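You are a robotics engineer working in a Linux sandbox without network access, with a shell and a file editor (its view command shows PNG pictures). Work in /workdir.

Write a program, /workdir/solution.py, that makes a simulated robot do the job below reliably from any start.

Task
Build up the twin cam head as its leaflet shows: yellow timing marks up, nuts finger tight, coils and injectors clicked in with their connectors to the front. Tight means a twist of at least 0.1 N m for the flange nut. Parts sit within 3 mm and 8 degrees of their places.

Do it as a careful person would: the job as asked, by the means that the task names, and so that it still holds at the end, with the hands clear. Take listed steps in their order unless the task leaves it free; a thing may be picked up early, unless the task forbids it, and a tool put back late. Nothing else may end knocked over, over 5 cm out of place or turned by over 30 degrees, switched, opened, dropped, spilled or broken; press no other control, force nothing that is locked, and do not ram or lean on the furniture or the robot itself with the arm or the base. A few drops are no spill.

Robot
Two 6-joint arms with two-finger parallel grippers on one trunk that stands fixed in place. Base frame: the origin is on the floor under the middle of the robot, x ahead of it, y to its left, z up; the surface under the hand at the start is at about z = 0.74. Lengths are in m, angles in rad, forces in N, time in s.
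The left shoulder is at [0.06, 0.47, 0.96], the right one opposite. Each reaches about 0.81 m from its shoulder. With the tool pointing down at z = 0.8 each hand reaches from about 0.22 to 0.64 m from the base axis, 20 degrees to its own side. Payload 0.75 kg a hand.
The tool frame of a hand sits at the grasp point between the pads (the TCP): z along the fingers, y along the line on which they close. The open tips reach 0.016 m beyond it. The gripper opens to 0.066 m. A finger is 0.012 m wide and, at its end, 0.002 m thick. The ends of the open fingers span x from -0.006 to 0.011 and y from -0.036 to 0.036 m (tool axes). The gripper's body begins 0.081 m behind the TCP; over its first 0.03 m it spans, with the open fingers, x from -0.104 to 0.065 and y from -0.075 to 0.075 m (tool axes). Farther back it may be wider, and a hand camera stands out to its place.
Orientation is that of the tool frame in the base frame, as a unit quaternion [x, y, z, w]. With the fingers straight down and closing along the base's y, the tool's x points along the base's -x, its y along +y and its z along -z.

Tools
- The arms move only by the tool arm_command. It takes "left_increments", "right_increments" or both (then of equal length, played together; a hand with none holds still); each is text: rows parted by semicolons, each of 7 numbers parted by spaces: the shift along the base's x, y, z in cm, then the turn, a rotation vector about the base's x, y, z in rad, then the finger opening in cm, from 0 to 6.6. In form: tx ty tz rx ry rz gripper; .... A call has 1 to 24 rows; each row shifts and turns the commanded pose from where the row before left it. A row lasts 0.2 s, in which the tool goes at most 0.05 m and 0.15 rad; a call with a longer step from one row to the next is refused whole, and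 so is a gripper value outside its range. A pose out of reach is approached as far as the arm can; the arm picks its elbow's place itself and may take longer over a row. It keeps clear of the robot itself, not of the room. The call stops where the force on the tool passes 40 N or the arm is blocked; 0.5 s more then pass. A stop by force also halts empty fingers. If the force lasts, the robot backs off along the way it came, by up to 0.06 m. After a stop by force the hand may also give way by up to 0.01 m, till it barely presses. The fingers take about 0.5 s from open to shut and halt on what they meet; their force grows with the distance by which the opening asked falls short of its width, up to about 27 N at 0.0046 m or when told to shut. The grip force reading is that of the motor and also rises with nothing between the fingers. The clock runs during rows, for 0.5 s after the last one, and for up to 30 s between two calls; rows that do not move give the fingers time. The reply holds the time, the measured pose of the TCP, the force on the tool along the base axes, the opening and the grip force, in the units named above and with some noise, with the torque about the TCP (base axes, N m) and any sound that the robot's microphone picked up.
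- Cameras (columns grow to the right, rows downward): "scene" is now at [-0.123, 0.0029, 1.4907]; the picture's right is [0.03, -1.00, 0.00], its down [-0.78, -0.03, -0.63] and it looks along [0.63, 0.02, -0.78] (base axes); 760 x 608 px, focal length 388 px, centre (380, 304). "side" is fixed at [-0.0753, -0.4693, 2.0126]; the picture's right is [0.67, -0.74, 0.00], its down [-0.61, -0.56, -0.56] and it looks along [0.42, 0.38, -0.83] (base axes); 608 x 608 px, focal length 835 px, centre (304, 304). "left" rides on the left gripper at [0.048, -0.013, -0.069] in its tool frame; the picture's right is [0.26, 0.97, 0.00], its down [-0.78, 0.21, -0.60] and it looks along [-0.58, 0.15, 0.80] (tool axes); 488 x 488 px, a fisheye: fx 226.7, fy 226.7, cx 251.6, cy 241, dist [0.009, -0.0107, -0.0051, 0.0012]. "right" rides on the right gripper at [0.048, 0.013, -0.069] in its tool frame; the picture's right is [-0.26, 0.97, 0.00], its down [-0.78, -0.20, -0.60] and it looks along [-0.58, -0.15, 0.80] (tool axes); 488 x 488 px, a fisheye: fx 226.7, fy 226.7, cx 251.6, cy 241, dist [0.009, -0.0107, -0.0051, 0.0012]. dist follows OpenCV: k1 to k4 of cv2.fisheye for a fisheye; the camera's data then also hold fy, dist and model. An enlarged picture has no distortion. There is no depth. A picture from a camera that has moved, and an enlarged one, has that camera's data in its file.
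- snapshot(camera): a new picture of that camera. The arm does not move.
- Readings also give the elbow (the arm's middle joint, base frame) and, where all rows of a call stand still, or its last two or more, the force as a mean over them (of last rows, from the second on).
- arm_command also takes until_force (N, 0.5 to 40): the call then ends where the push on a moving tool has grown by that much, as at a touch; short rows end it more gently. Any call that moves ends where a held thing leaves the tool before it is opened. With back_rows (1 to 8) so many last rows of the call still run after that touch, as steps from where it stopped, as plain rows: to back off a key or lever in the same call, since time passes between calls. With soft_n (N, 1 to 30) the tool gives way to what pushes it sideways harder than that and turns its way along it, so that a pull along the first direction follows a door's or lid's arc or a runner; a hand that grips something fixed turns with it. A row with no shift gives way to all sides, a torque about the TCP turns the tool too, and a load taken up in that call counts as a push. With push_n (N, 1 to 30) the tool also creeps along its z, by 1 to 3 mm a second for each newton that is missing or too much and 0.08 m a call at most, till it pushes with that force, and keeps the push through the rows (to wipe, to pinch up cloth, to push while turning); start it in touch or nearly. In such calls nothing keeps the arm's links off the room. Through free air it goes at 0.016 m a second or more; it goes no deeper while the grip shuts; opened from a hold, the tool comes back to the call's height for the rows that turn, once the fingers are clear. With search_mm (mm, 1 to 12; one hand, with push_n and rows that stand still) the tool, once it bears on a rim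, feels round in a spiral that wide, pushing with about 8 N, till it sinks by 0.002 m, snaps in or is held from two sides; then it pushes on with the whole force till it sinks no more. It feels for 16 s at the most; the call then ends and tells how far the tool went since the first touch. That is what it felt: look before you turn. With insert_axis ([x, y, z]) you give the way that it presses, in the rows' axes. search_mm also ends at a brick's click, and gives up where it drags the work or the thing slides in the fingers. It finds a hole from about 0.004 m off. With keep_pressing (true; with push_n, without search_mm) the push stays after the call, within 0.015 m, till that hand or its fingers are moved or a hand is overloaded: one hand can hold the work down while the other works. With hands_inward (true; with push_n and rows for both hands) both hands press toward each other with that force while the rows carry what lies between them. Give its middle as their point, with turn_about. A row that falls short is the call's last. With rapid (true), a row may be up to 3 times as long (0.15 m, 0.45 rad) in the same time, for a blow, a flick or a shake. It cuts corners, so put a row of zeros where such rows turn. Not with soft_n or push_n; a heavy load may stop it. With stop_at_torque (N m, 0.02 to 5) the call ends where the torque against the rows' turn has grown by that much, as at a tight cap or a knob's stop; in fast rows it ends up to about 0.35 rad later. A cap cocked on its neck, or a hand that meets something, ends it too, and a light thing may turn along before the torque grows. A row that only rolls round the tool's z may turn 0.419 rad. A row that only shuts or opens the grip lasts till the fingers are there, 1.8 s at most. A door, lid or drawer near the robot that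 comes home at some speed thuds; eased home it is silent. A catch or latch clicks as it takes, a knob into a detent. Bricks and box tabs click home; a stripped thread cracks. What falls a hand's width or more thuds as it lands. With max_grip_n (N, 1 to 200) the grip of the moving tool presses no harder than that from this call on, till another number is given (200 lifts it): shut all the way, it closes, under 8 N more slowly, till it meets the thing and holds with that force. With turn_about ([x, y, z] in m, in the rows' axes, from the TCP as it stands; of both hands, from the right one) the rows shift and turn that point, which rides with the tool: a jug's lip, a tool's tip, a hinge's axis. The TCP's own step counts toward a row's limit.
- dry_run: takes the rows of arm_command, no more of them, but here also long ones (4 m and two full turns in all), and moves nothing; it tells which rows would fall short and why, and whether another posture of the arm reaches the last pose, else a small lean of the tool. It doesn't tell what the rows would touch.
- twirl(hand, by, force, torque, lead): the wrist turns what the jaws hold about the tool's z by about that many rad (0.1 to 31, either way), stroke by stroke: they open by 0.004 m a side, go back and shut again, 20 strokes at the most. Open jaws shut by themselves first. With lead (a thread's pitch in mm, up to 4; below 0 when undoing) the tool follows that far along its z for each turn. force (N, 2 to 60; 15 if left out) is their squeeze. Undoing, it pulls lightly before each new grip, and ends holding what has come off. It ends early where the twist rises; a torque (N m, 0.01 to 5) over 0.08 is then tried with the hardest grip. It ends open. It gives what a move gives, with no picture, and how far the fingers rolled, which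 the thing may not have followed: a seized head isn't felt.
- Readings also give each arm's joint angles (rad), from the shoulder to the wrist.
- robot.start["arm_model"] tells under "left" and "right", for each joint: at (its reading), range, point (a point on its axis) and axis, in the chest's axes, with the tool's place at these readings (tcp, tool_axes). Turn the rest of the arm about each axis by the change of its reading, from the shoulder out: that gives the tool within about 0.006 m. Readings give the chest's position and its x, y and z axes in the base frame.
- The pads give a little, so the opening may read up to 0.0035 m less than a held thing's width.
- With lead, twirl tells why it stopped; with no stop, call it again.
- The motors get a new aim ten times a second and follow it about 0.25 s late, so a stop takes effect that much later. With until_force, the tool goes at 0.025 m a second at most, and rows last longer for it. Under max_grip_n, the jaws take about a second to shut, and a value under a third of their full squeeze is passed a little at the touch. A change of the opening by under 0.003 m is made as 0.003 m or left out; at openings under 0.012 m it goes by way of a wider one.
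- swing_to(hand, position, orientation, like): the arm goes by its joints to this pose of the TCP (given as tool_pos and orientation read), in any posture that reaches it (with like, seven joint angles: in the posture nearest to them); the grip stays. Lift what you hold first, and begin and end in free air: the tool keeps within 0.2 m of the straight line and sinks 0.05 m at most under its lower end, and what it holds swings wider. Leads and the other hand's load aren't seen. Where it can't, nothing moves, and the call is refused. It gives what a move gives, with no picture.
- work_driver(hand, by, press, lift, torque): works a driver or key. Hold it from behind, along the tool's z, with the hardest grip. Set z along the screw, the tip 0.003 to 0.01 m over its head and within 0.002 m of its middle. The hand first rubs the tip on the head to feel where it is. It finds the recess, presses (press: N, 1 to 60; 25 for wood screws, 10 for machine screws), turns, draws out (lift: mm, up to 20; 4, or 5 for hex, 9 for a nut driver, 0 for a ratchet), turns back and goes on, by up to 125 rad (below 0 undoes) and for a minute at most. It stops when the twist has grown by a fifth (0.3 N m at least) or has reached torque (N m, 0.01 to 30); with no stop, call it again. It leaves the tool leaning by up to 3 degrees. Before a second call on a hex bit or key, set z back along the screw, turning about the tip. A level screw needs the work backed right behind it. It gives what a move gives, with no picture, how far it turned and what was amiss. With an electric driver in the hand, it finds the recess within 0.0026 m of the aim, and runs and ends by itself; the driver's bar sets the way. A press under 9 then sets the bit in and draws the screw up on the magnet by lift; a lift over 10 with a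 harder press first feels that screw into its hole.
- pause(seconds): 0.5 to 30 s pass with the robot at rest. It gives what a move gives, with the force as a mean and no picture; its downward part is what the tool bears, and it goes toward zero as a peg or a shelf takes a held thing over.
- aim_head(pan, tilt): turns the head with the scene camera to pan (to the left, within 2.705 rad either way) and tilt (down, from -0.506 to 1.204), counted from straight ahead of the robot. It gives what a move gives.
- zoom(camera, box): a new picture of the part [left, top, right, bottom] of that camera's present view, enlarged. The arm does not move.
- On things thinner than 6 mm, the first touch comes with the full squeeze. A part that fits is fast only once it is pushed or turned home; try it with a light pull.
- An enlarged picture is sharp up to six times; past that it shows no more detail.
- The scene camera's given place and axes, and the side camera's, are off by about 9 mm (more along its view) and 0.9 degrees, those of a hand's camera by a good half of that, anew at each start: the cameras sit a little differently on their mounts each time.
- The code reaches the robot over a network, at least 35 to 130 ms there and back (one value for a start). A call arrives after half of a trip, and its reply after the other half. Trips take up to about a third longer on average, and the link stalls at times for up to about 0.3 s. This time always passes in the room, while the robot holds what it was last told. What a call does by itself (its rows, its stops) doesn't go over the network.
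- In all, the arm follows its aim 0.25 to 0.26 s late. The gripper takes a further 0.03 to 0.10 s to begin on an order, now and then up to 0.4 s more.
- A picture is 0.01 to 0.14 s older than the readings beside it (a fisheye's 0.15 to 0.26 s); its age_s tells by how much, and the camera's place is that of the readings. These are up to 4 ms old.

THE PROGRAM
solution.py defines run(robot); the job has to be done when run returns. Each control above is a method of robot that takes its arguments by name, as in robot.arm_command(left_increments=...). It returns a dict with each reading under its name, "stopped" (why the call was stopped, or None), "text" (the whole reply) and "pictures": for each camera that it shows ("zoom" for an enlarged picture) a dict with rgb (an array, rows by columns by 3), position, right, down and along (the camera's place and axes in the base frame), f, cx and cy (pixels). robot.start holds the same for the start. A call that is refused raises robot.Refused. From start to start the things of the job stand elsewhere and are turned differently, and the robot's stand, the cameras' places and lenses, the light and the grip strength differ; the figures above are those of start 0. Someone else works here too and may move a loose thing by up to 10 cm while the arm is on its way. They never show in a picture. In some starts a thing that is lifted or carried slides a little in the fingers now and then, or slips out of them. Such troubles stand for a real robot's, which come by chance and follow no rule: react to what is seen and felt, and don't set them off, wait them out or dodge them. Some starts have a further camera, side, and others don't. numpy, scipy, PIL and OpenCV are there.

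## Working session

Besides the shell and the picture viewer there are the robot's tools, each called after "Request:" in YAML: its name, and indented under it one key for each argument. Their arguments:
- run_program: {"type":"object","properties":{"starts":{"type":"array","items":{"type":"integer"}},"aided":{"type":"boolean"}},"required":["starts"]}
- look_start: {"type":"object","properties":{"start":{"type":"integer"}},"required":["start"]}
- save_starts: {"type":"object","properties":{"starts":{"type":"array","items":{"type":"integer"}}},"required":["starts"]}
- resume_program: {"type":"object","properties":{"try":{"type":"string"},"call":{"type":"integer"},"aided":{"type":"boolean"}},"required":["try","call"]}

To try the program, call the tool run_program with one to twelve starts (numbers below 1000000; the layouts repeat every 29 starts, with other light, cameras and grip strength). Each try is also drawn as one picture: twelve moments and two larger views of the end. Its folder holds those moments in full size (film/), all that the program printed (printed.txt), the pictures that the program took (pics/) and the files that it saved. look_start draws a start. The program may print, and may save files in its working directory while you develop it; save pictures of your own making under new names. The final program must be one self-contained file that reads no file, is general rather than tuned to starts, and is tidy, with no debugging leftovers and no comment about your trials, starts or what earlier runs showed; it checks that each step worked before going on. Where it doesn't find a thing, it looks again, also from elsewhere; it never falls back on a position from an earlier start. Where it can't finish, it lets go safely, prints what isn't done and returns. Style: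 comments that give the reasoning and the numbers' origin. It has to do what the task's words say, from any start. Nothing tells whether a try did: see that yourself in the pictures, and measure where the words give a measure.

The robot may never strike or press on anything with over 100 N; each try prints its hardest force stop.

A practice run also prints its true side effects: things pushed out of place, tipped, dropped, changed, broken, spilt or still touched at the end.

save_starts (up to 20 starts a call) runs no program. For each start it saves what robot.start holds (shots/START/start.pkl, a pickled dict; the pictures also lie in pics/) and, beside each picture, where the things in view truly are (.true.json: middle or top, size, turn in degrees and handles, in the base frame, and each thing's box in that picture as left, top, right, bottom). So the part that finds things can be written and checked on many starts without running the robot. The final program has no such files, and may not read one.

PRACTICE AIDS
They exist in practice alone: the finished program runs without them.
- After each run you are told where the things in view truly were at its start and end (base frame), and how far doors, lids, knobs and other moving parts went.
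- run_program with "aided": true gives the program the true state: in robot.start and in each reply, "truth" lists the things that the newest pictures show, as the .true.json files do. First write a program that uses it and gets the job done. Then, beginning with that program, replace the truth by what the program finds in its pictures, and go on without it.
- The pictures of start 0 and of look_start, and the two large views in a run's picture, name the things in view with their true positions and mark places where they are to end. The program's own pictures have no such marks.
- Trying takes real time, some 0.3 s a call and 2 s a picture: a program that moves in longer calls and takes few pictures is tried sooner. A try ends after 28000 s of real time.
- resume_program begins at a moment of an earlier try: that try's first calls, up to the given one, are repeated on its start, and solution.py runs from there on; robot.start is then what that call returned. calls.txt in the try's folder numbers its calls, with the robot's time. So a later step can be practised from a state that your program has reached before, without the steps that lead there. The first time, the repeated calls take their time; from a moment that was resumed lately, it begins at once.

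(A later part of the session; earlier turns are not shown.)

```bash
cd /workdir && cat src/j_job.py exp/base.py exp/full.py logwrap.py calls.py
```

```text
# ---------------------------------------------------------------- the job

class Job(Cell):
    """The leaflet's steps.  The head is within the left arm's reach only, so the right one fetches."""

    def survey(self):
        """Find the kit with the scene camera; if something is missing, look again from another angle."""
        self.park(self.left, self.right)
        for pan, tilt in ((0, 0.85), (0.15, 0.75), (-0.15, 0.95)):
            self.scene = Scene(self.robot, pan, tilt)
            try:
                return self.find_kit(self.scene.tiles())
            except Trouble as trouble:
                log(trouble)
                missing = trouble
        raise missing

    def find_kit(self, tiles):
        views, self.things = [view for view, _ in tiles], []
        self.head, tray, stand, cradle = fixtures = [
            Body(name, np.eye(4), shape()) for name, shape in
            (("head", head_shape), ("tray", tray_shape), ("stand", stand_shape), ("cradle", cradle_shape))]
        self.tappets = [Tappet(shift(x, y, 2.8), tray) for x in (28, -28) for y in (-78, -26, 26, 78)]
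        self.injectors = [Injector(shift(0, y, 66.4), stand) for y in (82, 36)]
        self.coils = [Coil(shift(0, y, 109.2), stand) for y in (-18, -78)]
        self.camshafts = [Camshaft(shift(x, 0, 33.4), cradle) for x in (-32, 32)]
        stock = self.tappets + self.injectors + self.coils + self.camshafts
        for k, fixture in enumerate(fixtures):
            bodies = [fixture] + [part for part in stock if part.parent is fixture]
            plans = [Plan(view, middle, 360, 2) for view, middle in tiles]
            if not any(locate(plans, bodies, rests, self.things, 3, up=3 if k else 8) > 0.62
                       for rests in np.array_split(standing(3), 15)):
                raise Trouble(f"the {fixture.name} is nowhere to be seen")
            self.things += bodies
            q = self.scene.level(views, fixtures[:k + 1], self.things)
            log('level', fixture.name, '%.2f' % q, six(to_six(fixture.T)))
        for part in stock:
            part.attach(None)
        Fit(views, stock, {part: part.lying for part in stock}, self.things, (3, 2, 1.5, 1))
        self.marks = list(self.things)
        self.bridges, self.nuts = [Bridge(), Bridge()], [Nut() for _ in STUDS]
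        for parts, step, yaws in ((self.bridges, 3, standing(3, 180)), (self.nuts, 1.2, standing(15, 60))):
            plans = [Plan(view, middle, 330, step) for view, middle in tiles]
            for part in parts:
                if locate(plans, [part], yaws, self.things) < part.plain:
                    raise Trouble(f"a {part.name} is nowhere to be seen")
                log('found', part.name, six(to_six(shift(595, 125, 740) @ inv(self.head.T) @ part.T)))
                self.things.append(part)
        for shaft in self.camshafts:
            red, _, blue = views[1].colours(views[1].project(shaft.centre[None] * 0 + shaft.T[:3, 3] + 8 * Z))[0]
            shaft.side = 1 if red > blue else -1       # blue goes to the inlet's side, red to the exhaust's
            log('band', red, blue)

    def calibrate(self):
        """Teach each arm where its hand truly is, from its camera's views of the kit."""
        head = self.head.T[:3, 3]
        sights = {self.left: ((-145, 205, 190, -20, 15), (-65, 95, 190, -30, 35), (5, 25, 190, -45, 45)),
                  self.right: ((-175, -375, 190, 20, 20), (-75, -225, 190, 45, 35), (-55, -375, 160, 15, 25))}
        for arm, poses in sights.items():
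            if find_camera_mount(arm).quality() < 0.7:
                raise Trouble(f"the {arm.side} camera does not show the fingers")
            arm.opening, good = 36, 0
            for *offset, azimuth, tilt in poses * 2:
                arm.go(pose(head + offset, aim(azimuth * DEG, tilt * DEG)))
                before = arm.hand.T
                fit = sight(arm, self.marks, arm.snapshot())
                log('sight', fit and round(fit.quality(), 2), six(difference(arm.hand.T, before)))
                if fit:
                    arm.seen(fit.covariance[arm.hand])
                    good += 1
                if good == 3:
                    break
            else:
                raise Trouble(f"the {arm.side} camera does not show the kit")
            self.park(arm)

    # -- the steps

    def fit_tappet(self, tappet, bore):
        """It is let go when 8 mm deep, and slides down the rest of its 13 mm."""
        arm, seat = self.left, self.head.T @ shift(*bore, DECK - 13)
        self.take(tappet, [shift(z=3) @ seat], tappet.fit)
        seat = shift(z=-3) @ self.best_turn(arm, tappet, shift(z=3) @ seat, inv(tappet.T))[0]
        self.put_in(arm, shift(z=13) @ seat, np.zeros(3), 8, tappet.gripped)
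        self.let_go(arm, 35)
        arm.go(within_reach(arm, shift(z=20) @ arm.hand.T), pace=10)
        self.check_seated(arm, tappet, seat, (0.3, 0.3, 4, 0.01, 0.01, 0.001))

    def fit_camshaft(self, shaft, side):
        """Its flat tail meets its slot 14.5 mm above the saddles, with 2 mm of play, and the thrust
        collars have as much between the bearing walls."""
        arm, seat = self.left, self.head.T @ shift(45 * side, 0, SADDLE)
        ends = np.array([(0, -115, 0), (0, 95, 0)])

        def lower(height, **options):
            arm.go(shift(z=height) @ seat @ inv(shaft.T), pace=4, **options)
            log('   lower', height, six(difference(shaft.world, seat)), arm.force, 'load %.1f strain %.1f' % (arm.drive.load, arm.drive.strain(arm.q)))
            return apply(shaft.world, ends) - apply(seat, ends)

        self.take(shaft, [seat], shaft.fit)
        travel(arm, shift(z=42) @ seat @ inv(shaft.T), self.others())
        for _ in range(3):
            self.look(arm, shaft, shaft.gripped)
            lower(32)
            for height in (25, 22, 19, 20, 19):
                if np.abs(lower(height)[:, :2]).max() < 1.2 and height < 25:
                    break
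            if lower(8, free=False)[:, 2].max() < 12.5 and lower(-1, free=False)[:, 2].max() < 4:
                self.let_go(arm, 33)
                return self.check_seated(arm, shaft, seat, (1, 1, 2, 0.01, 0.05, 0.01))
            lower(30, free=False)
        raise Trouble("the camshaft does not go in")

    def fit_bridge(self, bridge, y):
        arm, seat = self.left, self.head.T @ shift(0, y, SADDLE)
        self.take(bridge, [seat], bridge.fit)
        seat, rise = self.best_turn(arm, bridge, seat, inv(bridge.T))[0], STUD_TIP - SADDLE
        self.put_in(arm, shift(z=rise) @ seat, np.array([(-70, 0, 0), (70, 0, 0)]), rise - 2, bridge.gripped)
        self.let_go(arm, 28)
        self.check_seated(arm, bridge, seat, (1, 1, 2, 0.01, 0.02, 0.01))

    def plan_strokes(self, nut, seat):
        """The fingers' tilt, and the longest swing round the stud that the arm then manages with ease.
        Closing fingers turn a nut on by the 15 degrees that bring its flats in line, so a swing of 45
        degrees takes it from flat to flat."""
        arm, plans = self.left, []
        near = [b for b in self.others(nut) if np.linalg.norm(b.T[:3, 3] - seat[:3, 3]) < 200]
        for swing, tilt in itertools.product((45, 105, 165), range(0, 59, 2)):
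            hands = [shift(z=z) @ seat @ turn(a * swing * DEG * Z) @ nut_grasp(tilt) for a, z in ((-0.5, 0), (0, 8), (0.5, 8))]
            least = min(ease(arm, T) for T in hands)
            if least > 0:
                room = min(clearance(apply(T, hand_points(arm, 28)), near, 3) for T in hands)
                plans.append((min(least, 0.7) + swing / 400 * (least > 0.45) - (room < 1.5) - tilt / 2000, tilt, swing * DEG))
        if not plans:
            raise Trouble("a stud is out of reach")
        log(' strokes', max(plans)[:2], max(plans)[2] / DEG)
        return max(plans)[1:]

    def fit_nut(self, nut, stud):
        arm, foot = self.left, apply(self.head.T, (*stud, SADDLE + BRIDGE_HEIGHT))
        seat = pose(foot, rot(arm.kinematics.bearing(foot) * Z))
        tilt, swing = self.plan_strokes(nut, seat)
        self.take(nut, [], [nut_grasp(np.clip(tilt, 15, 52))])
        # The nut's chamfer takes the stud's tip 2 mm deep, before the threads meet.
        self.put_in(arm, shift(z=STUD_TIP - SADDLE - BRIDGE_HEIGHT) @ seat, np.zeros(3), 1.0, nut.gripped, within=0.6)
        arm.slide(nut.T[:3, 3], (0, 0, -2), free=False)
        self.look(arm, nut, nut.gripped)
        log('  ON?', six(difference(nut.world, seat)))
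        self.run_down(nut, seat, nut_grasp(tilt), swing)
        self.let_go(arm, 28)
        self.mark(nut, False)

    def run_down(self, nut, seat, grasp, swing):
        """Turn the nut, stroke by stroke, till it is down and the fingers slip round its corners.  That
        takes about 0.2 N m, and forces them apart by up to 2 mm."""
        arm, foot, middle = self.left, seat[:3, 3], yaw_of(seat)
        flats, arm.held = arm.width, None
        nut.attach(None)
        height, unseen, slips, bias = 7.5, 0.0, 0, np.zeros(3)
        yaw = yaw_of(nut.T)
        for _ in range(70):
            angle = wrap(azimuth_of(arm.hand.T) - middle) + swing / 2
            arm.orbit(arm.hand.T, foot, -angle, PITCH * angle / (2 * np.pi), free=False, opening=0, push=np.r_[-Z, 0, 0, 0])
            slips = slips + 1 if arm.width > flats + 0.7 else 0
            drop = PITCH * (angle + 15 * DEG) / (2 * np.pi) * (slips == 0)
            height, unseen, yaw = max(height - drop, 0), unseen + drop, azimuth_of(arm.hand.T)
            log('  stroke %.0f w %.1f h %.1f' % (angle / DEG, arm.width, height), 't', arm.reply['t'], end=' ')
            if height < 1.3:
                swing = 45 * DEG
            goal = shift(z=height) @ seat @ turn(swing / 2 * Z) @ grasp
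            back = wrap(middle - azimuth_of(arm.hand.T)) + swing / 2
            arm.orbit(shift(*bias) @ about(foot, -back) @ goal, foot, back, opening=28)
            bias -= 0.5 * (arm.hand.T - goal)[:3, 3]
            log('back', (arm.hand.T - goal)[:3, 3])
            if unseen > PITCH or slips:
                nut.T, unseen = pose(foot + height * Z, rot(yaw * Z)), 0.0
                if self.look(arm, nut, (0.3, 0.3, 1, 0.003, 0.003, 0.2)) < 0.35:
                    raise Trouble("the nut is not on its stud")
                height = max(nut.T[2, 3] - foot[2] - 0.5, 0)        # in pictures it looks 0.5 mm higher than it is
                log('   height %.2f' % height, nut_truth(self, arm, foot))
                goal = shift(z=height) @ seat @ turn(swing / 2 * Z) @ grasp
                if slips >= 2 and height < 1.2:
                    log('  TIGHT')
                    return
            for _ in range(3):
                if np.linalg.norm((goal - arm.hand.T)[:3, 3]) > 1.8:
                    arm.slide(np.zeros(3), (goal - arm.hand.T)[:3, 3], upright=1)
        raise Trouble("the nut does not get tight")

    def click_in(self, part, rim):
        """Push an injector or a coil down its bore, harder and harder, till it is heard to snap in."""
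        arm, mouth = self.left, self.head.T @ shift(*rim) @ shift(z=part.length)
        seat, tip = shift(z=-part.depth) @ mouth, -part.length * Z
        self.take(part, [mouth, seat], part.fit)
        # Its dark tip shows well against the bench, but not against the bore.
        travel(arm, shift(-105, 155, 67 + part.length) @ self.head.T @ inv(part.T), self.others())
        self.look(arm, part, part.gripped)
        self.put_in(arm, mouth, tip, min(part.depth - 4, 19), (0.3, 0.1, 0.3, 0.002, 0.002, 0.005), within=0.5)
        for short in (14, 3, -1):
            if part.world[2, 3] > seat[2, 3] + short + 1:
                arm.go(shift(z=short) @ seat @ inv(part.T), pace=6, free=False)
                log('   deeper', six(difference(part.world, seat)), arm.force)
        if part.world[2, 3] > seat[2, 3] + 5:
            raise Trouble(f"the {part.name} jams in its bore")
        point = apply(part.T, -40 * Z)
        for force in (10, 16, 22, 26, 30, 33, 36, 39, 42):
            done = arm.press(point, force)
            log('   press', force, six(difference(part.world, seat)), arm.force, arm.reply.get('heard'))
            if arm.reply.get("heard") or not done:
                break
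        heard = arm.reply.get("heard")
        arm.press(point, 2)
        self.let_go(arm, part.opening - 2)
        self.check_seated(arm, part, seat, (0.5, 0.5, 3, 0.01, 0.01, 0.05))
        if not heard:
            raise Trouble(f"the {part.name} did not click")

    # -- the whole

    def steps(self):
        shafts = sorted(self.camshafts, key=lambda shaft: shaft.centre[0])      # the far one is hauled over the near one's place
        return ([(self.fit_tappet, *pair) for pair in zip(self.tappets, BORES)]
                + [(self.fit_camshaft, shaft, shaft.side) for shaft in shafts]
                + [(self.fit_bridge, *pair) for pair in zip(sorted(self.bridges, key=lambda b: b.centre[0]), (-95, 95))]
                + [(self.fit_nut, *pair) for pair in zip(sorted(self.nuts, key=lambda b: b.centre[0]), STUDS)]
                + [(self.click_in, part, (*port, BOSS_TOP)) for part, port in zip(self.injectors, PORTS)]
                + [(self.click_in, part, (*well, WELL_TOP)) for part, well in zip(self.coils, WELLS)])

    def do(self, step, part, place):
        for attempt in range(4):
            log('=====', step.__name__, place, 'attempt', attempt, 't', max(self.left.reply['t'], self.right.reply['t']), 'call', self.robot.n)
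            try:
                if attempt or part not in self.marks:
                    self.find(part)
                return step(part, place)
            except Trouble as trouble:
                log('TROUBLE', trouble)
                print('trouble:', step.__name__, place, trouble, 'call', self.robot.n)
                for arm in (self.left, self.right):
                    if arm.held:
                        arm.go(shift(z=20) @ arm.hand.T, pace=8, free=False)
                        self.set_down(arm, self.best_turn(arm, arm.held, self.free_spot(arm.held), inv(arm.held.T))[0])
        raise Trouble(f"the {part.name} could not be fitted")


def draw(view,fit,scale=1.5):
    im=cv2.resize(view.rgb,None,fx=scale,fy=scale,interpolation=cv2.INTER_CUBIC)
    for e in fit.edges:
        if e.view is not view: continue
        for p,a,o,s in zip(e.pixels,e.along,e.offset,e.strength):
            c=(0,255,0) if abs(o)<1 and s>0.15 else (255,0,255)
            p1=((p+0.5-a*1.2)*scale-0.5)*16; p2=((p+0.5+a*1.2)*scale-0.5)*16
            cv2.line(im,tuple(np.round(p1).astype(int)),tuple(np.round(p2).astype(int)),c,1,cv2.LINE_AA,4)
    return im
NSHOW=[0]
def show(fit,tag):
    vs=list(dict.fromkeys(e.view for e in fit.edges)); NSHOW[0]+=1; log('  [v%03d]'%NSHOW[0],end='')
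    if vs: cv2.imwrite('v%03d_%s.jpg'%(NSHOW[0],tag),np.hstack([draw(v,fit,732/v.rgb.shape[0])[:730] for v in vs])[...,::-1])
def six(d): return np.r_[d[:3],d[3:]/DEG].round(2)
def nut_truth(c,arm,at):
    if 'truth' not in c.robot.start: return ''
    at=apply(shift(595,125,740)@inv(c.head.T),at)
    tr=[t for t in c.robot.snapshot(camera=arm.side).get('truth',[]) if 'flange nut' in t['name']]
    if not tr: return None
    t=min(tr,key=lambda t:np.linalg.norm(np.array(t['centre'])*1000-at)); return np.array(t['centre'])*1000-at,t['tilt'],t['yaw']
def film(c,tag,at,reach=120):
    v=c.scene.view(at,reach); NSHOW[0]+=1; cv2.imwrite('v%03d_%s.jpg'%(NSHOW[0],tag),v.rgb[...,::-1])
def whole(c,first=0,last=99,skip=()):
    for k,s in enumerate(c.steps()):
        if first<=k<=last and k not in skip:
            c.do(*s); checkpoint(c,'s%02d'%k)
    c.park(c.left,c.right); film(c,'end',c.head.T[:3,3]+100*Z,170); print('ALL DONE')
def experiment(robot):
    c=Job(robot); c.survey(); c.calibrate(); checkpoint(c,'cal'); whole(c)


# ---- development only
import pickle, time, traceback
np.set_printoptions(precision=2, suppress=True, linewidth=200)
LOG=[]
class Logged:
    def __init__(s,robot): s._r=robot; s.start=robot.start; s.Refused=robot.Refused; s.n=0; s.add('start',{},robot.start)
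    def add(s,name,kw,r):
        d={k:v for k,v in r.items() if k not in('pictures',)}; d['call']=name; d['kw']=kw; d['n']=s.n
        d['pictures']={k:{a:b for a,b in p.items() if a!='rgb'} for k,p in r.get('pictures',{}).items()}
        LOG.append(d)
    def __getattr__(s,name):
        f=getattr(s._r,name)
        def call(**kw):
            r=f(**kw); s.n+=1; s.add(name,kw,r); return r
        return call
def log(*a,**k):
    with open('log.txt','a') as f: print(*a,file=f,**k)
def note(**kw): LOG[-1].setdefault('notes',{}).update(kw)
def run(robot):
    try: experiment(Logged(robot))
    except Exception: print(traceback.format_exc())
    finally: pickle.dump(LOG,open('log.pkl','wb'))
class _P(pickle.Pickler):
    def persistent_id(s,o):
        if isinstance(o,Logged): return 'robot'
        if isinstance(o,type) and globals().get(o.__name__) is o and o.__module__==__name__: return 'class '+o.__name__
    def reducer_override(s,o):
        if type(o).__module__==__name__ and not isinstance(o,(type,Logged)) and hasattr(o,'__dict__') and not callable(o): return (object.__new__,(type(o),),o.__dict__)
        return NotImplemented
def checkpoint(cell,name):
    with open('ck_%s.pkl'%name,'wb') as f: _P(f).dump((cell,cell.robot.n))
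    log('== checkpoint',name,'call',cell.robot.n)

def restore(robot,path):
    class U(pickle.Unpickler):
        def persistent_load(s,p): return robot if p=='robot' else globals()[p[6:]]
    cell,robot.n=U(open(path,'rb')).load(); return cell
import pickle,sys,numpy as np
np.set_printoptions(precision=2,suppress=True,linewidth=220)
L=pickle.load(open(f'runs/{sys.argv[1]}/log.pkl','rb')); a,b=int(sys.argv[2]),int(sys.argv[3])
for d in L:
    if a<=d['n']<=b and d['call']=='arm_command':
        side='left' if 'left_increments' in d['kw'] else 'right'
        rows=np.array([[float(v) for v in r.split()] for r in d['kw'][side+'_increments'].split(';')])
        sl=d.get('notes',{}).get('slide')
        print(d['n'],side[0],len(rows),'cmd',rows[:,:3].sum(0)*10,'pos',np.array(d[side+'_tool_pos'])*1000,'F',d[side+'_force'],'q',np.array(d[side+'_joint angles'])[[0,1,3,4,5,6]],'w %.1f'%(d[side+'_gripper_width']*1000),('want %s got %s'%(sl[0],sl[2]) if sl else ''),d['stopped'] or '',d.get('heard',''))
```

```bash
cd /workdir && cat src/b_vision.py
```

```text
# ---------------------------------------------------------------- shapes and their fit to pictures

class Shape:
    """What a camera sees of a rigid thing: points on its sharp edges, points on the axes of
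    its round faces (whose outline depends on the view) and convex solids that hide edges."""

    def __init__(self, spacing=3.0):
        self.spacing = spacing
        self.rows = []      # point, direction, length that it stands for, radius of a round face
        self.solids = []    # per solid: outward normals and offsets, middle, radius

    def line(self, a, b, radius=0.0):
        a, b = np.array(a, float), np.array(b, float)
        length = np.linalg.norm(b - a)
        n = max(2, int(round(length / self.spacing)))
        for s in (np.arange(n) + 0.5) / n:
            for r in ((radius, -radius) if radius else (0.0,)):
                self.rows.append(np.r_[a + s * (b - a), unit(b - a), length / n, r])

    def outline(self, corners, closed=True):
        corners = list(corners)
        for a, b in zip(corners, corners[1:] + corners[:closed]):
            self.line(a, b)

    def circle(self, middle, radius, axis=Z, arc=(0, 2 * np.pi)):
        u, v = plane_axes(axis)
        span = arc[1] - arc[0]
        n = max(int(span * 2.5), int(round(span * radius / self.spacing)), 2)
        for a in arc[0] + span * (np.arange(n) + 0.5) / n:
            self.rows.append(np.r_[middle + radius * (np.cos(a) * u + np.sin(a) * v),
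                                   np.cos(a) * v - np.sin(a) * u, span * radius / n, 0])

    def solid(self, ring_a, ring_b):
        """The convex body between two rings of corners, a little shrunk so that it doesn't
        hide its own visible edges."""
        a, b = np.array(ring_a, float), np.array(ring_b, float)
        corners = np.vstack([a, b])
        middle = corners.mean(0)
        normals = unit(np.vstack([np.cross(np.roll(a, -1, 0) - a, b - a),
                                  np.cross(a[1] - a[0], a[2] - a[0]), np.cross(b[1] - b[0], b[2] - b[0])]))
        normals *= np.sign(np.sum(normals * (np.vstack([a, a[0], b[0]]) - middle), 1))[:, None]
        self.solids.append((normals, (corners @ normals.T).max(0) - 0.3, middle,
                            np.linalg.norm(corners - middle, axis=1).max()))

    def prism(self, ring, along, edges=True):
        ring = np.array(ring, float)
        self.solid(ring, ring + along)
        if edges:
            self.outline(ring)
            self.outline(ring + along)
            for p in ring:
                self.line(p, p + along)

    def box(self, xs, ys, zs, edges=True):
        self.prism(rectangle(xs, ys, zs[0]), Z * (zs[1] - zs[0]), edges)

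    def slab(self, xs, ys, zs, corner):
        """A box whose upright edges are rounded: only the rim of its top is sharp."""
        for side in (0, 1):
            self.line((xs[side], ys[0] + corner, zs[1]), (xs[side], ys[1] - corner, zs[1]))
            self.line((xs[0] + corner, ys[side], zs[1]), (xs[1] - corner, ys[side], zs[1]))
        self.box(xs, ys, zs, edges=False)

    def rod(self, a, b, radius, rims=(True, True), sides=True):
        a, b = np.array(a, float), np.array(b, float)
        axis = unit(b - a)
        self.prism(polygon(a, radius, 10, axis), b - a, edges=False)
        if sides:
            self.line(a, b, radius)
        for end, wanted in zip((a, b), rims):
            if wanted:
                self.circle(end, radius, axis)

    def done(self):
        self.rows = np.array(self.rows).reshape(-1, 8)
        return self


def plane_axes(axis):
    u = unit(np.cross(Y if abs(axis[1]) < 0.9 else Z, axis))
    return u, np.cross(axis, u)


def polygon(middle, radius, sides, axis=Z, start=0.0):
    u, v = plane_axes(axis)
    angles = start + 2 * np.pi * np.arange(sides)[:, None] / sides
    return middle + radius * (np.cos(angles) * u + np.sin(angles) * v)


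def rectangle(xs, ys, z):
    return np.array([(xs[0], ys[0], z), (xs[1], ys[0], z), (xs[1], ys[1], z), (xs[0], ys[1], z)], float)


class Body:
    """A rigid thing, a hand or a camera, placed in its parent (or in the room)."""

    def __init__(self, name, T, shape=None, parent=None):
        self.name, self.T, self.shape, self.parent = name, T, shape, parent

    @property
    def world(self):
        return self.T if self.parent is None else self.parent.world @ self.T

    def rides_on(self, other):
        return self is other or (self.parent is not None and self.parent.rides_on(other))

    def attach(self, parent):
        world = self.world
        self.parent, self.T = parent, world if parent is None else inv(parent.world) @ world


class View:
    """One picture, with the body of the camera that took it (x right, y down, z ahead)."""

    def __init__(self, picture, camera):
        self.camera = camera
        self.rgb = np.asarray(picture["rgb"])
        self.smooth = cv2.GaussianBlur(self.rgb.astype(np.float32), (0, 0), 0.7)
        self.f, self.centre = picture["f"], np.array([picture["cx"], picture["cy"]], float)
        self.dist = np.array(picture["dist"]) if picture.get("model") == "fisheye" else None
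        self.size = np.array(self.rgb.shape[1::-1])

    def bent(self, angle):
        return angle * (1 + sum(k * angle ** (2 * i + 2) for i, k in enumerate(self.dist)))

    def project(self, points):
        p = apply(inv(self.camera.world), points)
        if self.dist is None:
            flat = p[..., :2] / np.maximum(p[..., 2:], 1e-3)
        else:
            off = np.maximum(np.linalg.norm(p[..., :2], axis=-1, keepdims=True), 1e-9)
            flat = p[..., :2] / off * self.bent(np.minimum(np.arctan2(off, p[..., 2:]), 1.5))
        return self.centre + self.f * flat - 0.5    # the given centre counts from the picture's corner

    def rays(self, pixels):
        flat = (np.asarray(pixels, float) + 0.5 - self.centre) / self.f
        ahead = np.ones(flat.shape[:-1] + (1,))
        if self.dist is not None:
            angle = seen = np.linalg.norm(flat, axis=-1, keepdims=True)
            for _ in range(6):
                angle = angle + seen - self.bent(angle)
            flat, ahead = unit(flat) * np.sin(angle), np.cos(angle)
        return unit(np.concatenate([flat, ahead], -1)) @ self.camera.world[:3, :3].T

    def on_level(self, pixels, z):
        """Where these pixels' rays meet the level plane at that height."""
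        eye, rays = self.camera.world[:3, 3], self.rays(pixels)
        return eye + rays * (z - eye[2]) / np.minimum(rays[..., 2:], -1e-3)

    def contains(self, pixels, margin=3):
        inside = np.all((pixels > margin) & (pixels < self.size - 1 - margin), -1)
        if self.dist is not None:       # the fisheye's picture is round
            inside &= np.linalg.norm(pixels - self.centre, axis=-1) < 0.49 * self.size[0] - margin
        return inside

    def colours(self, pixels):
        return sample(self.smooth, pixels)


def edge_field(image, blur):
    """Each pixel's edge direction as (cos, sin) of twice its angle, so that clutter sums to zero."""
    gx, gy = (cv2.Sobel(image, cv2.CV_32F, *order) / 8 for order in ((1, 0), (0, 1)))
    field = np.dstack([np.mean(gx * gx - gy * gy, 2), np.mean(2 * gx * gy, 2)])
    return cv2.GaussianBlur(field / (np.mean(gx * gx + gy * gy, 2, keepdims=True) + 30), (0, 0), blur)


def sample(image, pixels):
    flat = np.asarray(pixels, np.float32).reshape(-1, 2)
    padded = np.resize(flat, (len(flat) // 512 + 1, 512, 2))      # remap wants short sides
    found = cv2.remap(image, padded, None, cv2.INTER_LINEAR, borderMode=cv2.BORDER_REPLICATE)
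    return found.reshape(padded.shape[0] * 512, -1)[:len(flat)].reshape(np.shape(pixels)[:-1] + (-1,))


def hidden(points, eye, bodies):
    """Which of these points some solid hides from the eye."""
    result = np.zeros(len(points), bool)
    for body in bodies:
        back = inv(body.world)
        start, local = apply(back, eye), apply(back, points)
        way = local - start
        towards = unit(way)
        for normals, offsets, middle, radius in body.shape.solids:
            miss = np.sum((middle - start) ** 2) - (towards @ (middle - start)) ** 2
            near = np.flatnonzero((miss < radius ** 2) & ~result)
            if len(near):
                rate = way[near] @ normals.T
                cross = (offsets - normals @ start) / np.where(np.abs(rate) < 1e-9, 1e-9, rate)
                enter = np.maximum(np.where(rate < 0, cross, 0).max(1), 0)
                leave = np.minimum(np.where(rate < 0, 1, cross).min(1), 1)
                result[near] = enter < leave
    return result


def edge_points(body, view, rows):
    """The edge points of these rows of a shape, and their directions, in the room."""
    T = body.world
    points, directions = apply(T, rows[:, :3]), rows[:, 3:6] @ T[:3, :3].T
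    if rows[:, 7].any():        # a round face's outline lies where the line of sight grazes it
        to_eye = view.camera.world[:3, 3] - points
        to_eye -= directions * np.sum(to_eye * directions, 1, keepdims=True)
        radius = rows[:, 7:8]
        sine = np.clip(radius / np.maximum(np.linalg.norm(to_eye, axis=1, keepdims=True), 1e-6), -1, 1)
        points = points + radius * (sine * unit(to_eye) + np.sqrt(1 - sine ** 2) * np.cross(directions, unit(to_eye)))
    return points, directions


class Edges:
    """The edges of one body that one view should show, and where the picture has them."""

    def __init__(self, view, body, obstacles):
        self.view, self.body = view, body
        points, _ = edge_points(body, view, body.shape.rows)
        self.index = np.flatnonzero(view.contains(view.project(points)))
        self.index = self.index[~hidden(points[self.index], view.camera.world[:3, 3], obstacles)]
        self.rows = body.shape.rows[self.index]

    def place(self):
        self.points, directions = edge_points(self.body, self.view, self.rows)
        self.pixels = self.view.project(self.points)
        step = (self.view.project(self.points + 0.1 * directions) - self.pixels) / 0.1
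        self.along = unit(step)
        self.across = self.along[:, ::-1] * (1, -1)
        # Points less than 5 px apart tell the same, so they share one vote.
        self.share = np.minimum(np.linalg.norm(step, axis=1) * self.rows[:, 6] / 5, 1)

    def contrast(self, reach):
        """The change of colour across each edge, at whole pixels out to the reach."""
        steps = np.arange(-reach - 1, reach + 2)[None, :, None, None]
        sides = np.array([-1.5, 0, 1.5])[None, None, :, None]
        spots = self.pixels[:, None, None] + steps * self.across[:, None, None] + sides * self.along[:, None, None]
        profile = self.view.colours(spots).mean(2)
        return np.linalg.norm(profile[:, 2:] - profile[:, :-2], axis=2) / np.sqrt(3)

    def match(self, doubt):
        """Pair each point with the picture's clearest edge within about `doubt` pixels."""
        self.place()
        reach = int(2 * doubt) + 2
        c = self.contrast(reach)
        left, mid, right = c[:, :-2], c[:, 1:-1], c[:, 2:]
        offsets = np.arange(1 - reach, reach) + 0.5 * (left - right) / np.minimum(left - 2 * mid + right, -1e-6)
        strength = np.where((mid >= left) & (mid > right), np.clip((mid - 4) / 20, 0, 1), 0)   # grain reaches 4
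        merit = strength * np.exp(-0.5 * np.minimum((offsets / doubt) ** 2, 50))
        best = (np.arange(len(c)), merit.argmax(1))
        self.offset = np.where(strength[best] > 0, offsets[best], 0)
        self.strength = strength[best]
        self.target = self.pixels + self.offset[:, None] * self.across

    def votes(self, within=1.0):
        """How much of the expected edge length was found in place, and how much was expected."""
        return np.sum(self.share * (self.strength > 0.15) * (np.abs(self.offset) < within)), np.sum(self.share)


def as_covariance(doubts):
    doubts = np.array(doubts, float)
    return doubts if doubts.ndim == 2 else np.diag(np.maximum(doubts, 1e-5) ** 2)


class Fit:
    """Moves the free bodies till the edges of the seen bodies lie on those in the pictures.

    `free` maps a body to its six doubts (shifts along and turns about its own axes) or to their
    covariance, which also tie it to where it was believed to be.  `doubts` is the narrowing
    search in pixels.  With `seen` None, `views` maps each view to the bodies that it shows."""

    def __init__(self, views, seen, free, obstacles=(), doubts=(6, 4, 2.5, 1.5, 1, 1), ties=None):
        self.free = {body: np.linalg.inv(as_covariance(d)) for body, d in free.items()}
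        self.ties = {body: body.T.copy() for body in free} | (ties or {})
        shown = views if seen is None else dict.fromkeys(views, seen)
        for i, doubt in enumerate(doubts):
            if i in (0, len(doubts) // 2):
                self.edges = [Edges(view, body, dict.fromkeys([*bodies, *obstacles]))
                              for view, bodies in shown.items() for body in bodies]
                self.edges = [e for e in self.edges if len(e.rows)]
            for e in self.edges:
                e.match(doubt)
            for _ in range(2 if free else 0):
                self.step(doubt)
        for e in self.edges:
            e.match(1.0)

    def step(self, doubt):
        bodies = list(self.free)
        normal = block_diag(*self.free.values())
        pull = normal @ np.concatenate([to_six(inv(b.T) @ self.ties[b]) for b in bodies])
        for e in self.edges:
            points, _ = edge_points(e.body, e.view, e.rows)
            pixels = e.view.project(points)
            slope = np.stack([np.sum((e.view.project(points + 0.05 * axis) - pixels) * e.across, 1) / 0.05
                              for axis in np.eye(3)], 1)
            miss = np.sum((e.target - pixels) * e.across, 1)
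            # An edge's points err together, hence a whole pixel of noise for each.
            weight = e.share * e.strength / (1 + (miss / (0.6 * doubt)) ** 2) / max(1.0, 0.5 * doubt) ** 2
            J = np.zeros((len(points), 6 * len(bodies)))
            for k, b in enumerate(bodies):
                sign = int(e.body.rides_on(b)) - int(e.view.camera.rides_on(b))
                if sign:
                    T = b.world
                    J[:, 6 * k:6 * k + 3] = sign * slope @ T[:3, :3]
                    J[:, 6 * k + 3:6 * k + 6] = sign * np.cross(points - T[:3, 3], slope) @ T[:3, :3]
            normal += J.T @ (J * weight[:, None])
            pull += J.T @ (weight * miss)
        covariance = np.linalg.inv(normal)
        change = covariance @ pull
        self.covariance = {b: covariance[6 * k:6 * k + 6, 6 * k:6 * k + 6] for k, b in enumerate(bodies)}
        for k, b in enumerate(bodies):
            b.T = b.T @ from_six(change[6 * k:6 * k + 6])

    def votes(self, bodies=None, view=None):
        chosen = [e.votes() for e in self.edges
                  if (bodies is None or e.body in bodies) and view in (None, e.view)]
        return np.sum(chosen, 0) if chosen else np.zeros(2)

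    def quality(self, bodies=None, view=None):
        """The share of the expected edges that the pictures show in place."""
        found, expected = self.votes(bodies, view)
        return found / (expected + 3)


def sweep(view, bodies, motions, blur, obstacles=()):
    """How well the picture shows the bodies after each of these small motions in the room."""
    edges = [e for e in (Edges(view, b, list(dict.fromkeys([*bodies, *obstacles]))) for b in bodies) if len(e.rows)]
    if not edges:
        return np.zeros(len(motions))
    for e in edges:
        e.place()
    points, across, share = (np.concatenate([getattr(e, name) for e in edges]) for name in ("points", "across", "share"))
    # 300 points spread evenly along the edges are plenty for a coarse score.
    chosen = np.searchsorted(np.cumsum(share), (np.arange(300) + 0.5) / 300 * share.sum())
    points, (nx, ny) = points[chosen], across[chosen].T
    wanted = np.stack([nx * nx - ny * ny, 2 * nx * ny], 1)
    field, scores = edge_field(view.smooth, blur), []
    for part in np.array_split(np.array(motions), len(motions) // 500 + 1):
        moved = points @ part[:, :3, :3].transpose(0, 2, 1) + part[:, None, :3, 3]
        scores.append(np.sum(sample(field, view.project(moved)) * wanted, 2).mean(1))
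    return np.concatenate(scores)


def cast_about(view, bodies, mover, doubts, obstacles=(), blurs=(5, 3, 2), tries=2000):
    """Put a body or a camera's carrier in the best of many poses within its doubts.  Each round
    searches more narrowly round the winner of the last."""
    root = np.linalg.cholesky(as_covariance(doubts))
    random = np.random.default_rng(tries)
    for k, blur in enumerate(blurs):
        steps = random.normal(size=(tries >> k, 6)) @ root.T * 0.4 ** k
        steps[0] = 0
        changes = np.tile(np.eye(4), (len(steps), 1, 1))
        changes[:, :3, :3], changes[:, :3, 3] = rot(steps[:, 3:]), steps[:, :3]
        motions = mover.world @ changes @ inv(mover.world)
        if view.camera.rides_on(mover):
            motions = np.linalg.inv(motions)
        mover.T = mover.T @ changes[np.argmax(sweep(view, bodies, motions, blur, obstacles))]


def grid(reach, step):
    line = np.arange(-(reach // step), reach // step + 0.5) * step
    return [(a, b) for a in line for b in line if np.hypot(a, b) <= reach + 1e-9]


def square_up(view, bodies, carrier, reach, obstacles=(), pixels=3.0):
    """Turn the camera's carrier about the lens, by up to that angle, till the bodies line up."""
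    eye = view.camera.world
    motions = [eye @ turn((a, b, 0)) @ inv(eye) for a, b in grid(reach, pixels / view.f)]
    best = motions[np.argmax(sweep(view, bodies, motions, 0.7 * pixels, obstacles))]
    carrier.T = carrier.T @ inv(carrier.world) @ inv(best) @ carrier.world
```

```bash
cd /workdir && cat src/c_shapes.py
```

```text
# ---------------------------------------------------------------- the kit
# All sizes were measured in enlarged pictures from several sides.  The head's frame stands on
# the bench under its middle: x from inlet to exhaust, y towards the sprockets' end.

DECK = 84.0         # the face with the tappet bores
SADDLE = 110.0      # the camshafts' axis, and the face that the bridges sit on
STUD_TIP = 137.5
WELL_TOP = 104.0    # the coils' tubes
BOSS_TOP = 63.0     # the injectors' bosses
TAPPET_HEIGHT, BRIDGE_HEIGHT, NUT_HEIGHT = 24.0, 18.0, 13.0
NUT_FLATS, PITCH = 12.4, 1.25
INJECTOR_LENGTH, COIL_LENGTH = 63.5, 106.1
BORES = [(x, y) for x in (45, -45) for y in (-62, -26, 26, 62)]
STUDS = [(x, y) for y in (-95, 95) for x in (70, -70)]
WELLS = [(0, -44), (0, 44)]
PORTS = [(-100.5, -44), (-100.5, 44)]
LABEL_X = 73.0      # the INLET and EXHAUST labels lie this far either side of the middle


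def head_shape():
    s = Shape(4)
    s.slab((-95, 95), (-144.6, 144.6), (0, 7), 9)
    s.slab((-84.8, 84.8), (-107.8, 107.8), (7, DECK), 9)
    for x, y in BORES:
        s.circle((x, y, DECK), 15)
    for x, y in STUDS:
        s.rod((x, y, SADDLE), (x, y, STUD_TIP - 1), 4, rims=(False, False))
        s.circle((x, y, STUD_TIP), 3.1)
        s.circle((np.sign(x) * 84, np.sign(y) * 134, 11.7), 4.9)        # the plate's bolts
    for x, y in WELLS:
        s.rod((x, y, DECK), (x, y, WELL_TOP), 13.9, rims=(False, True))
        s.circle((x, y, WELL_TOP), 10.8)
    for x, y in PORTS:
        s.slab((-112.8, -80), (y - 21.9, y + 21.9), (24, BOSS_TOP), 7)
        s.circle((x, y, BOSS_TOP), 7.2)
        s.circle((-115.5, y, 35.2), 9, X)
    for side in (-1, 1):
        s.outline(rectangle((side * LABEL_X - 8, side * LABEL_X + 8), (-38, 38), DECK))
        ys = sorted((side * 86, side * 104))        # a bearing wall with its two saddles
        s.box((-80, 80), ys, (DECK, 98), edges=False)
        for xs in ((-80, -57.6), (-32.4, 32.4), (57.6, 80)):
            s.box(xs, ys, (98, SADDLE), edges=False)
            s.outline(rectangle(xs, ys, SADDLE))
        for y in ys:
            s.line((-80, y, DECK), (-80, y, SADDLE))
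    ys = (-118, -111)                               # the red plate, slotted for the camshafts' tails
    s.box((-66, 66), ys, (60, 99), edges=False)
    for xs in ((-66, -51.3), (-38.6, 38.6), (51.3, 66)):
        s.box(xs, ys, (99, 114.2), edges=False)
        s.outline(rectangle(xs, ys, 114.2))
    s.outline([(-66, -118, 114), (-66, -118, 60), (66, -118, 60), (66, -118, 114)], closed=False)
    s.outline([(-66, -111, 114), (-66, -111, 60), (-66, -118, 60)], closed=False)
    return s.done()


def tray_shape():
    s = Shape(5)
    s.slab((-52, 52), (-106, 106), (0, 6.4), 5)
    return s.done()


def stand_shape():
    """The stand of the coils and injectors."""
    s = Shape(5)
    s.slab((-22, 22), (-106, 106), (0, 19.2), 5)
    return s.done()


def cradle_shape():
    """The cradle of the camshafts."""
    s = Shape(5)
    s.box((-55.8, 55.8), (-100, 100), (0, 3), edges=False)
    s.outline(rectangle((-55.8, 55.8), (-100, 100), 3))
    for ys in ((-100, -90), (90, 100)):
        s.box((-56, 56), ys, (3, 21), edges=False)
        for xs in ((-56, -44.6), (-19.4, 19.4), (44.6, 56)):
            s.box(xs, ys, (21, 33.8), edges=False)
            s.outline(rectangle(xs, ys, 33.8))
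        for y in ys:
            s.line((-56, y, 3), (-56, y, 33.8))
    return s.done()


def tappet_shape():
    """Origin in the middle of its foot."""
    s = Shape(2.5)
    s.rod(0.7 * Z, (TAPPET_HEIGHT - 0.3) * Z, 13.95)
    s.circle(TAPPET_HEIGHT * Z, 10)         # the shim
    return s.done()


def camshaft_shape():
    """Origin in the middle of the coloured band, y towards the sprocket, z to the timing mark."""
    s = Shape(3)
    s.rod(-11 * Y, 11 * Y, 10.5)
    for side in (-1, 1):
        for a, b in ((11.5, 19.7), (32.3, 55.7), (68.3, 80)):
            s.rod(side * a * Y, side * b * Y, 10.4, rims=(False, False))
        s.rod(side * 80 * Y, side * 84 * Y, 14.5)                               # thrust collar
        s.rod(side * 85 * Y, side * 104.6 * Y, 11.3, rims=(False, True))        # journal
        heel = [(side * 15.2 * np.cos(a), 0, 15.2 * np.sin(a)) for a in np.linspace(-2.1, 2.1, 9)]
        nose = [(side * (6.7 * np.cos(a) - 16), 0, 6.7 * np.sin(a)) for a in np.linspace(2.1, 4.18, 4)]
        for middle in (side * 26, side * 62):
            ring = np.array(heel + nose) + (middle - 6.3) * Y
            s.prism(ring, 12.6 * Y, edges=False)
            s.outline(ring)
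            s.outline(ring + 12.6 * Y)
    s.rod(105 * Y, 118 * Y, 10.4, rims=(False, False))
    s.rod(118 * Y, 126 * Y, 28, rims=(False, False), sides=False)               # sprocket
    s.outline(rectangle((-3, 3), (117.7, 126.3), 29.3))                         # timing mark
    s.box((-4.1, 4.1), (-122, -108), (-10, 10))                                 # flat tail
    return s.done()


def bridge_shape():
    """Origin in the middle of its underside, x along it."""
    s = Shape(4)
    s.box((-80, 80), (-9, 9), (0, BRIDGE_HEIGHT), edges=False)
    s.outline(rectangle((-80, 80), (-9, 9), BRIDGE_HEIGHT))
    for end in (-1, 1):
        s.circle((end * 70, 0, BRIDGE_HEIGHT), 4.3)
        s.line((end * 80, -9, 0), (end * 80, 9, 0))
        for y in (-9, 9):
            s.line((end * 80, y, 0), (end * 80, y, BRIDGE_HEIGHT))
            s.line((end * 57, y, 0), (end * 80, y, 0))
            s.line((0, y, 0), (end * 33, y, 0))
    return s.done()


def nut_shape():
    """Origin under the flange; two of its flats face along y."""
    s = Shape(1.8)
    ring = polygon(1.6 * Z, NUT_FLATS / np.sqrt(3), 6)
    rise = (NUT_HEIGHT - 1.6) * Z
    s.prism(ring, rise, edges=False)
    s.outline(ring + rise)
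    for corner in ring:
        s.line(corner, corner + rise)
    s.circle(NUT_HEIGHT * Z, 4.3)
    s.rod(0 * Z, 1.5 * Z, 8.35, sides=False)
    return s.done()


def injector_shape():
    """Origin in the middle of its top; the connector points along -x."""
    s = Shape(2)
    s.rod(-10 * Z, 0 * Z, 6, rims=(False, True), sides=False)
    s.rod(-45.6 * Z, -10.4 * Z, 8.7)
    s.box((-21, -8), (-6.5, 6.5), (-26.9, -16.2))
    s.rod(-INJECTOR_LENGTH * Z, -45.6 * Z, 6.6, rims=(True, False))
    return s.done()


def coil_shape():
    """Origin in the middle of its top; the connector points along -x."""
    s = Shape(3)
    s.box((-14.5, 14.5), (-14.5, 14.5), (-20, -0.7), edges=False)
    s.outline(rectangle((-13, 13), (-13, 13), 0))
    s.box((-29, -14.5), (-8.5, 8.5), (-16.1, -5.5))
    s.rod(-43.5 * Z, -20 * Z, 13.35, rims=(True, False))
    s.rod(-COIL_LENGTH * Z, -43.5 * Z, 10.5, rims=(True, False))
    return s.done()


def finger_shape(side):
    """The finger on that side of the hand's y; origin in the middle of its tip's inner edge."""
    def section(back):
        return np.array([(5.2 + 0.193 * back, side * 0.094 * back, -back),
                         (5.2 + 0.193 * back, side * (0.4 + 0.488 * back), -back),
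                         (-5.2 - 0.339 * back, side * (0.4 + 0.488 * back), -back),
                         (-5.2 - 0.339 * back, side * 0.094 * back, -back)])
    s = Shape(2)
    tip, middle, root = section(0), section(38), section(52)
    for a, b in ((tip[1], middle[1]), (tip[3], middle[3]), (tip[0], tip[3])):
        s.line(a, b)
    for x in (2.7, -8.5):       # the window in the finger
        s.line((-1.4, side * 1.8, -17.7), (x, side * 3.8, -38))
    s.solid(tip + (0, -side * 0.4, 0.4), root + (0.6, -side * 0.4, 0))
    s.solid(root, root - 45 * Z)
    return s.done()
```

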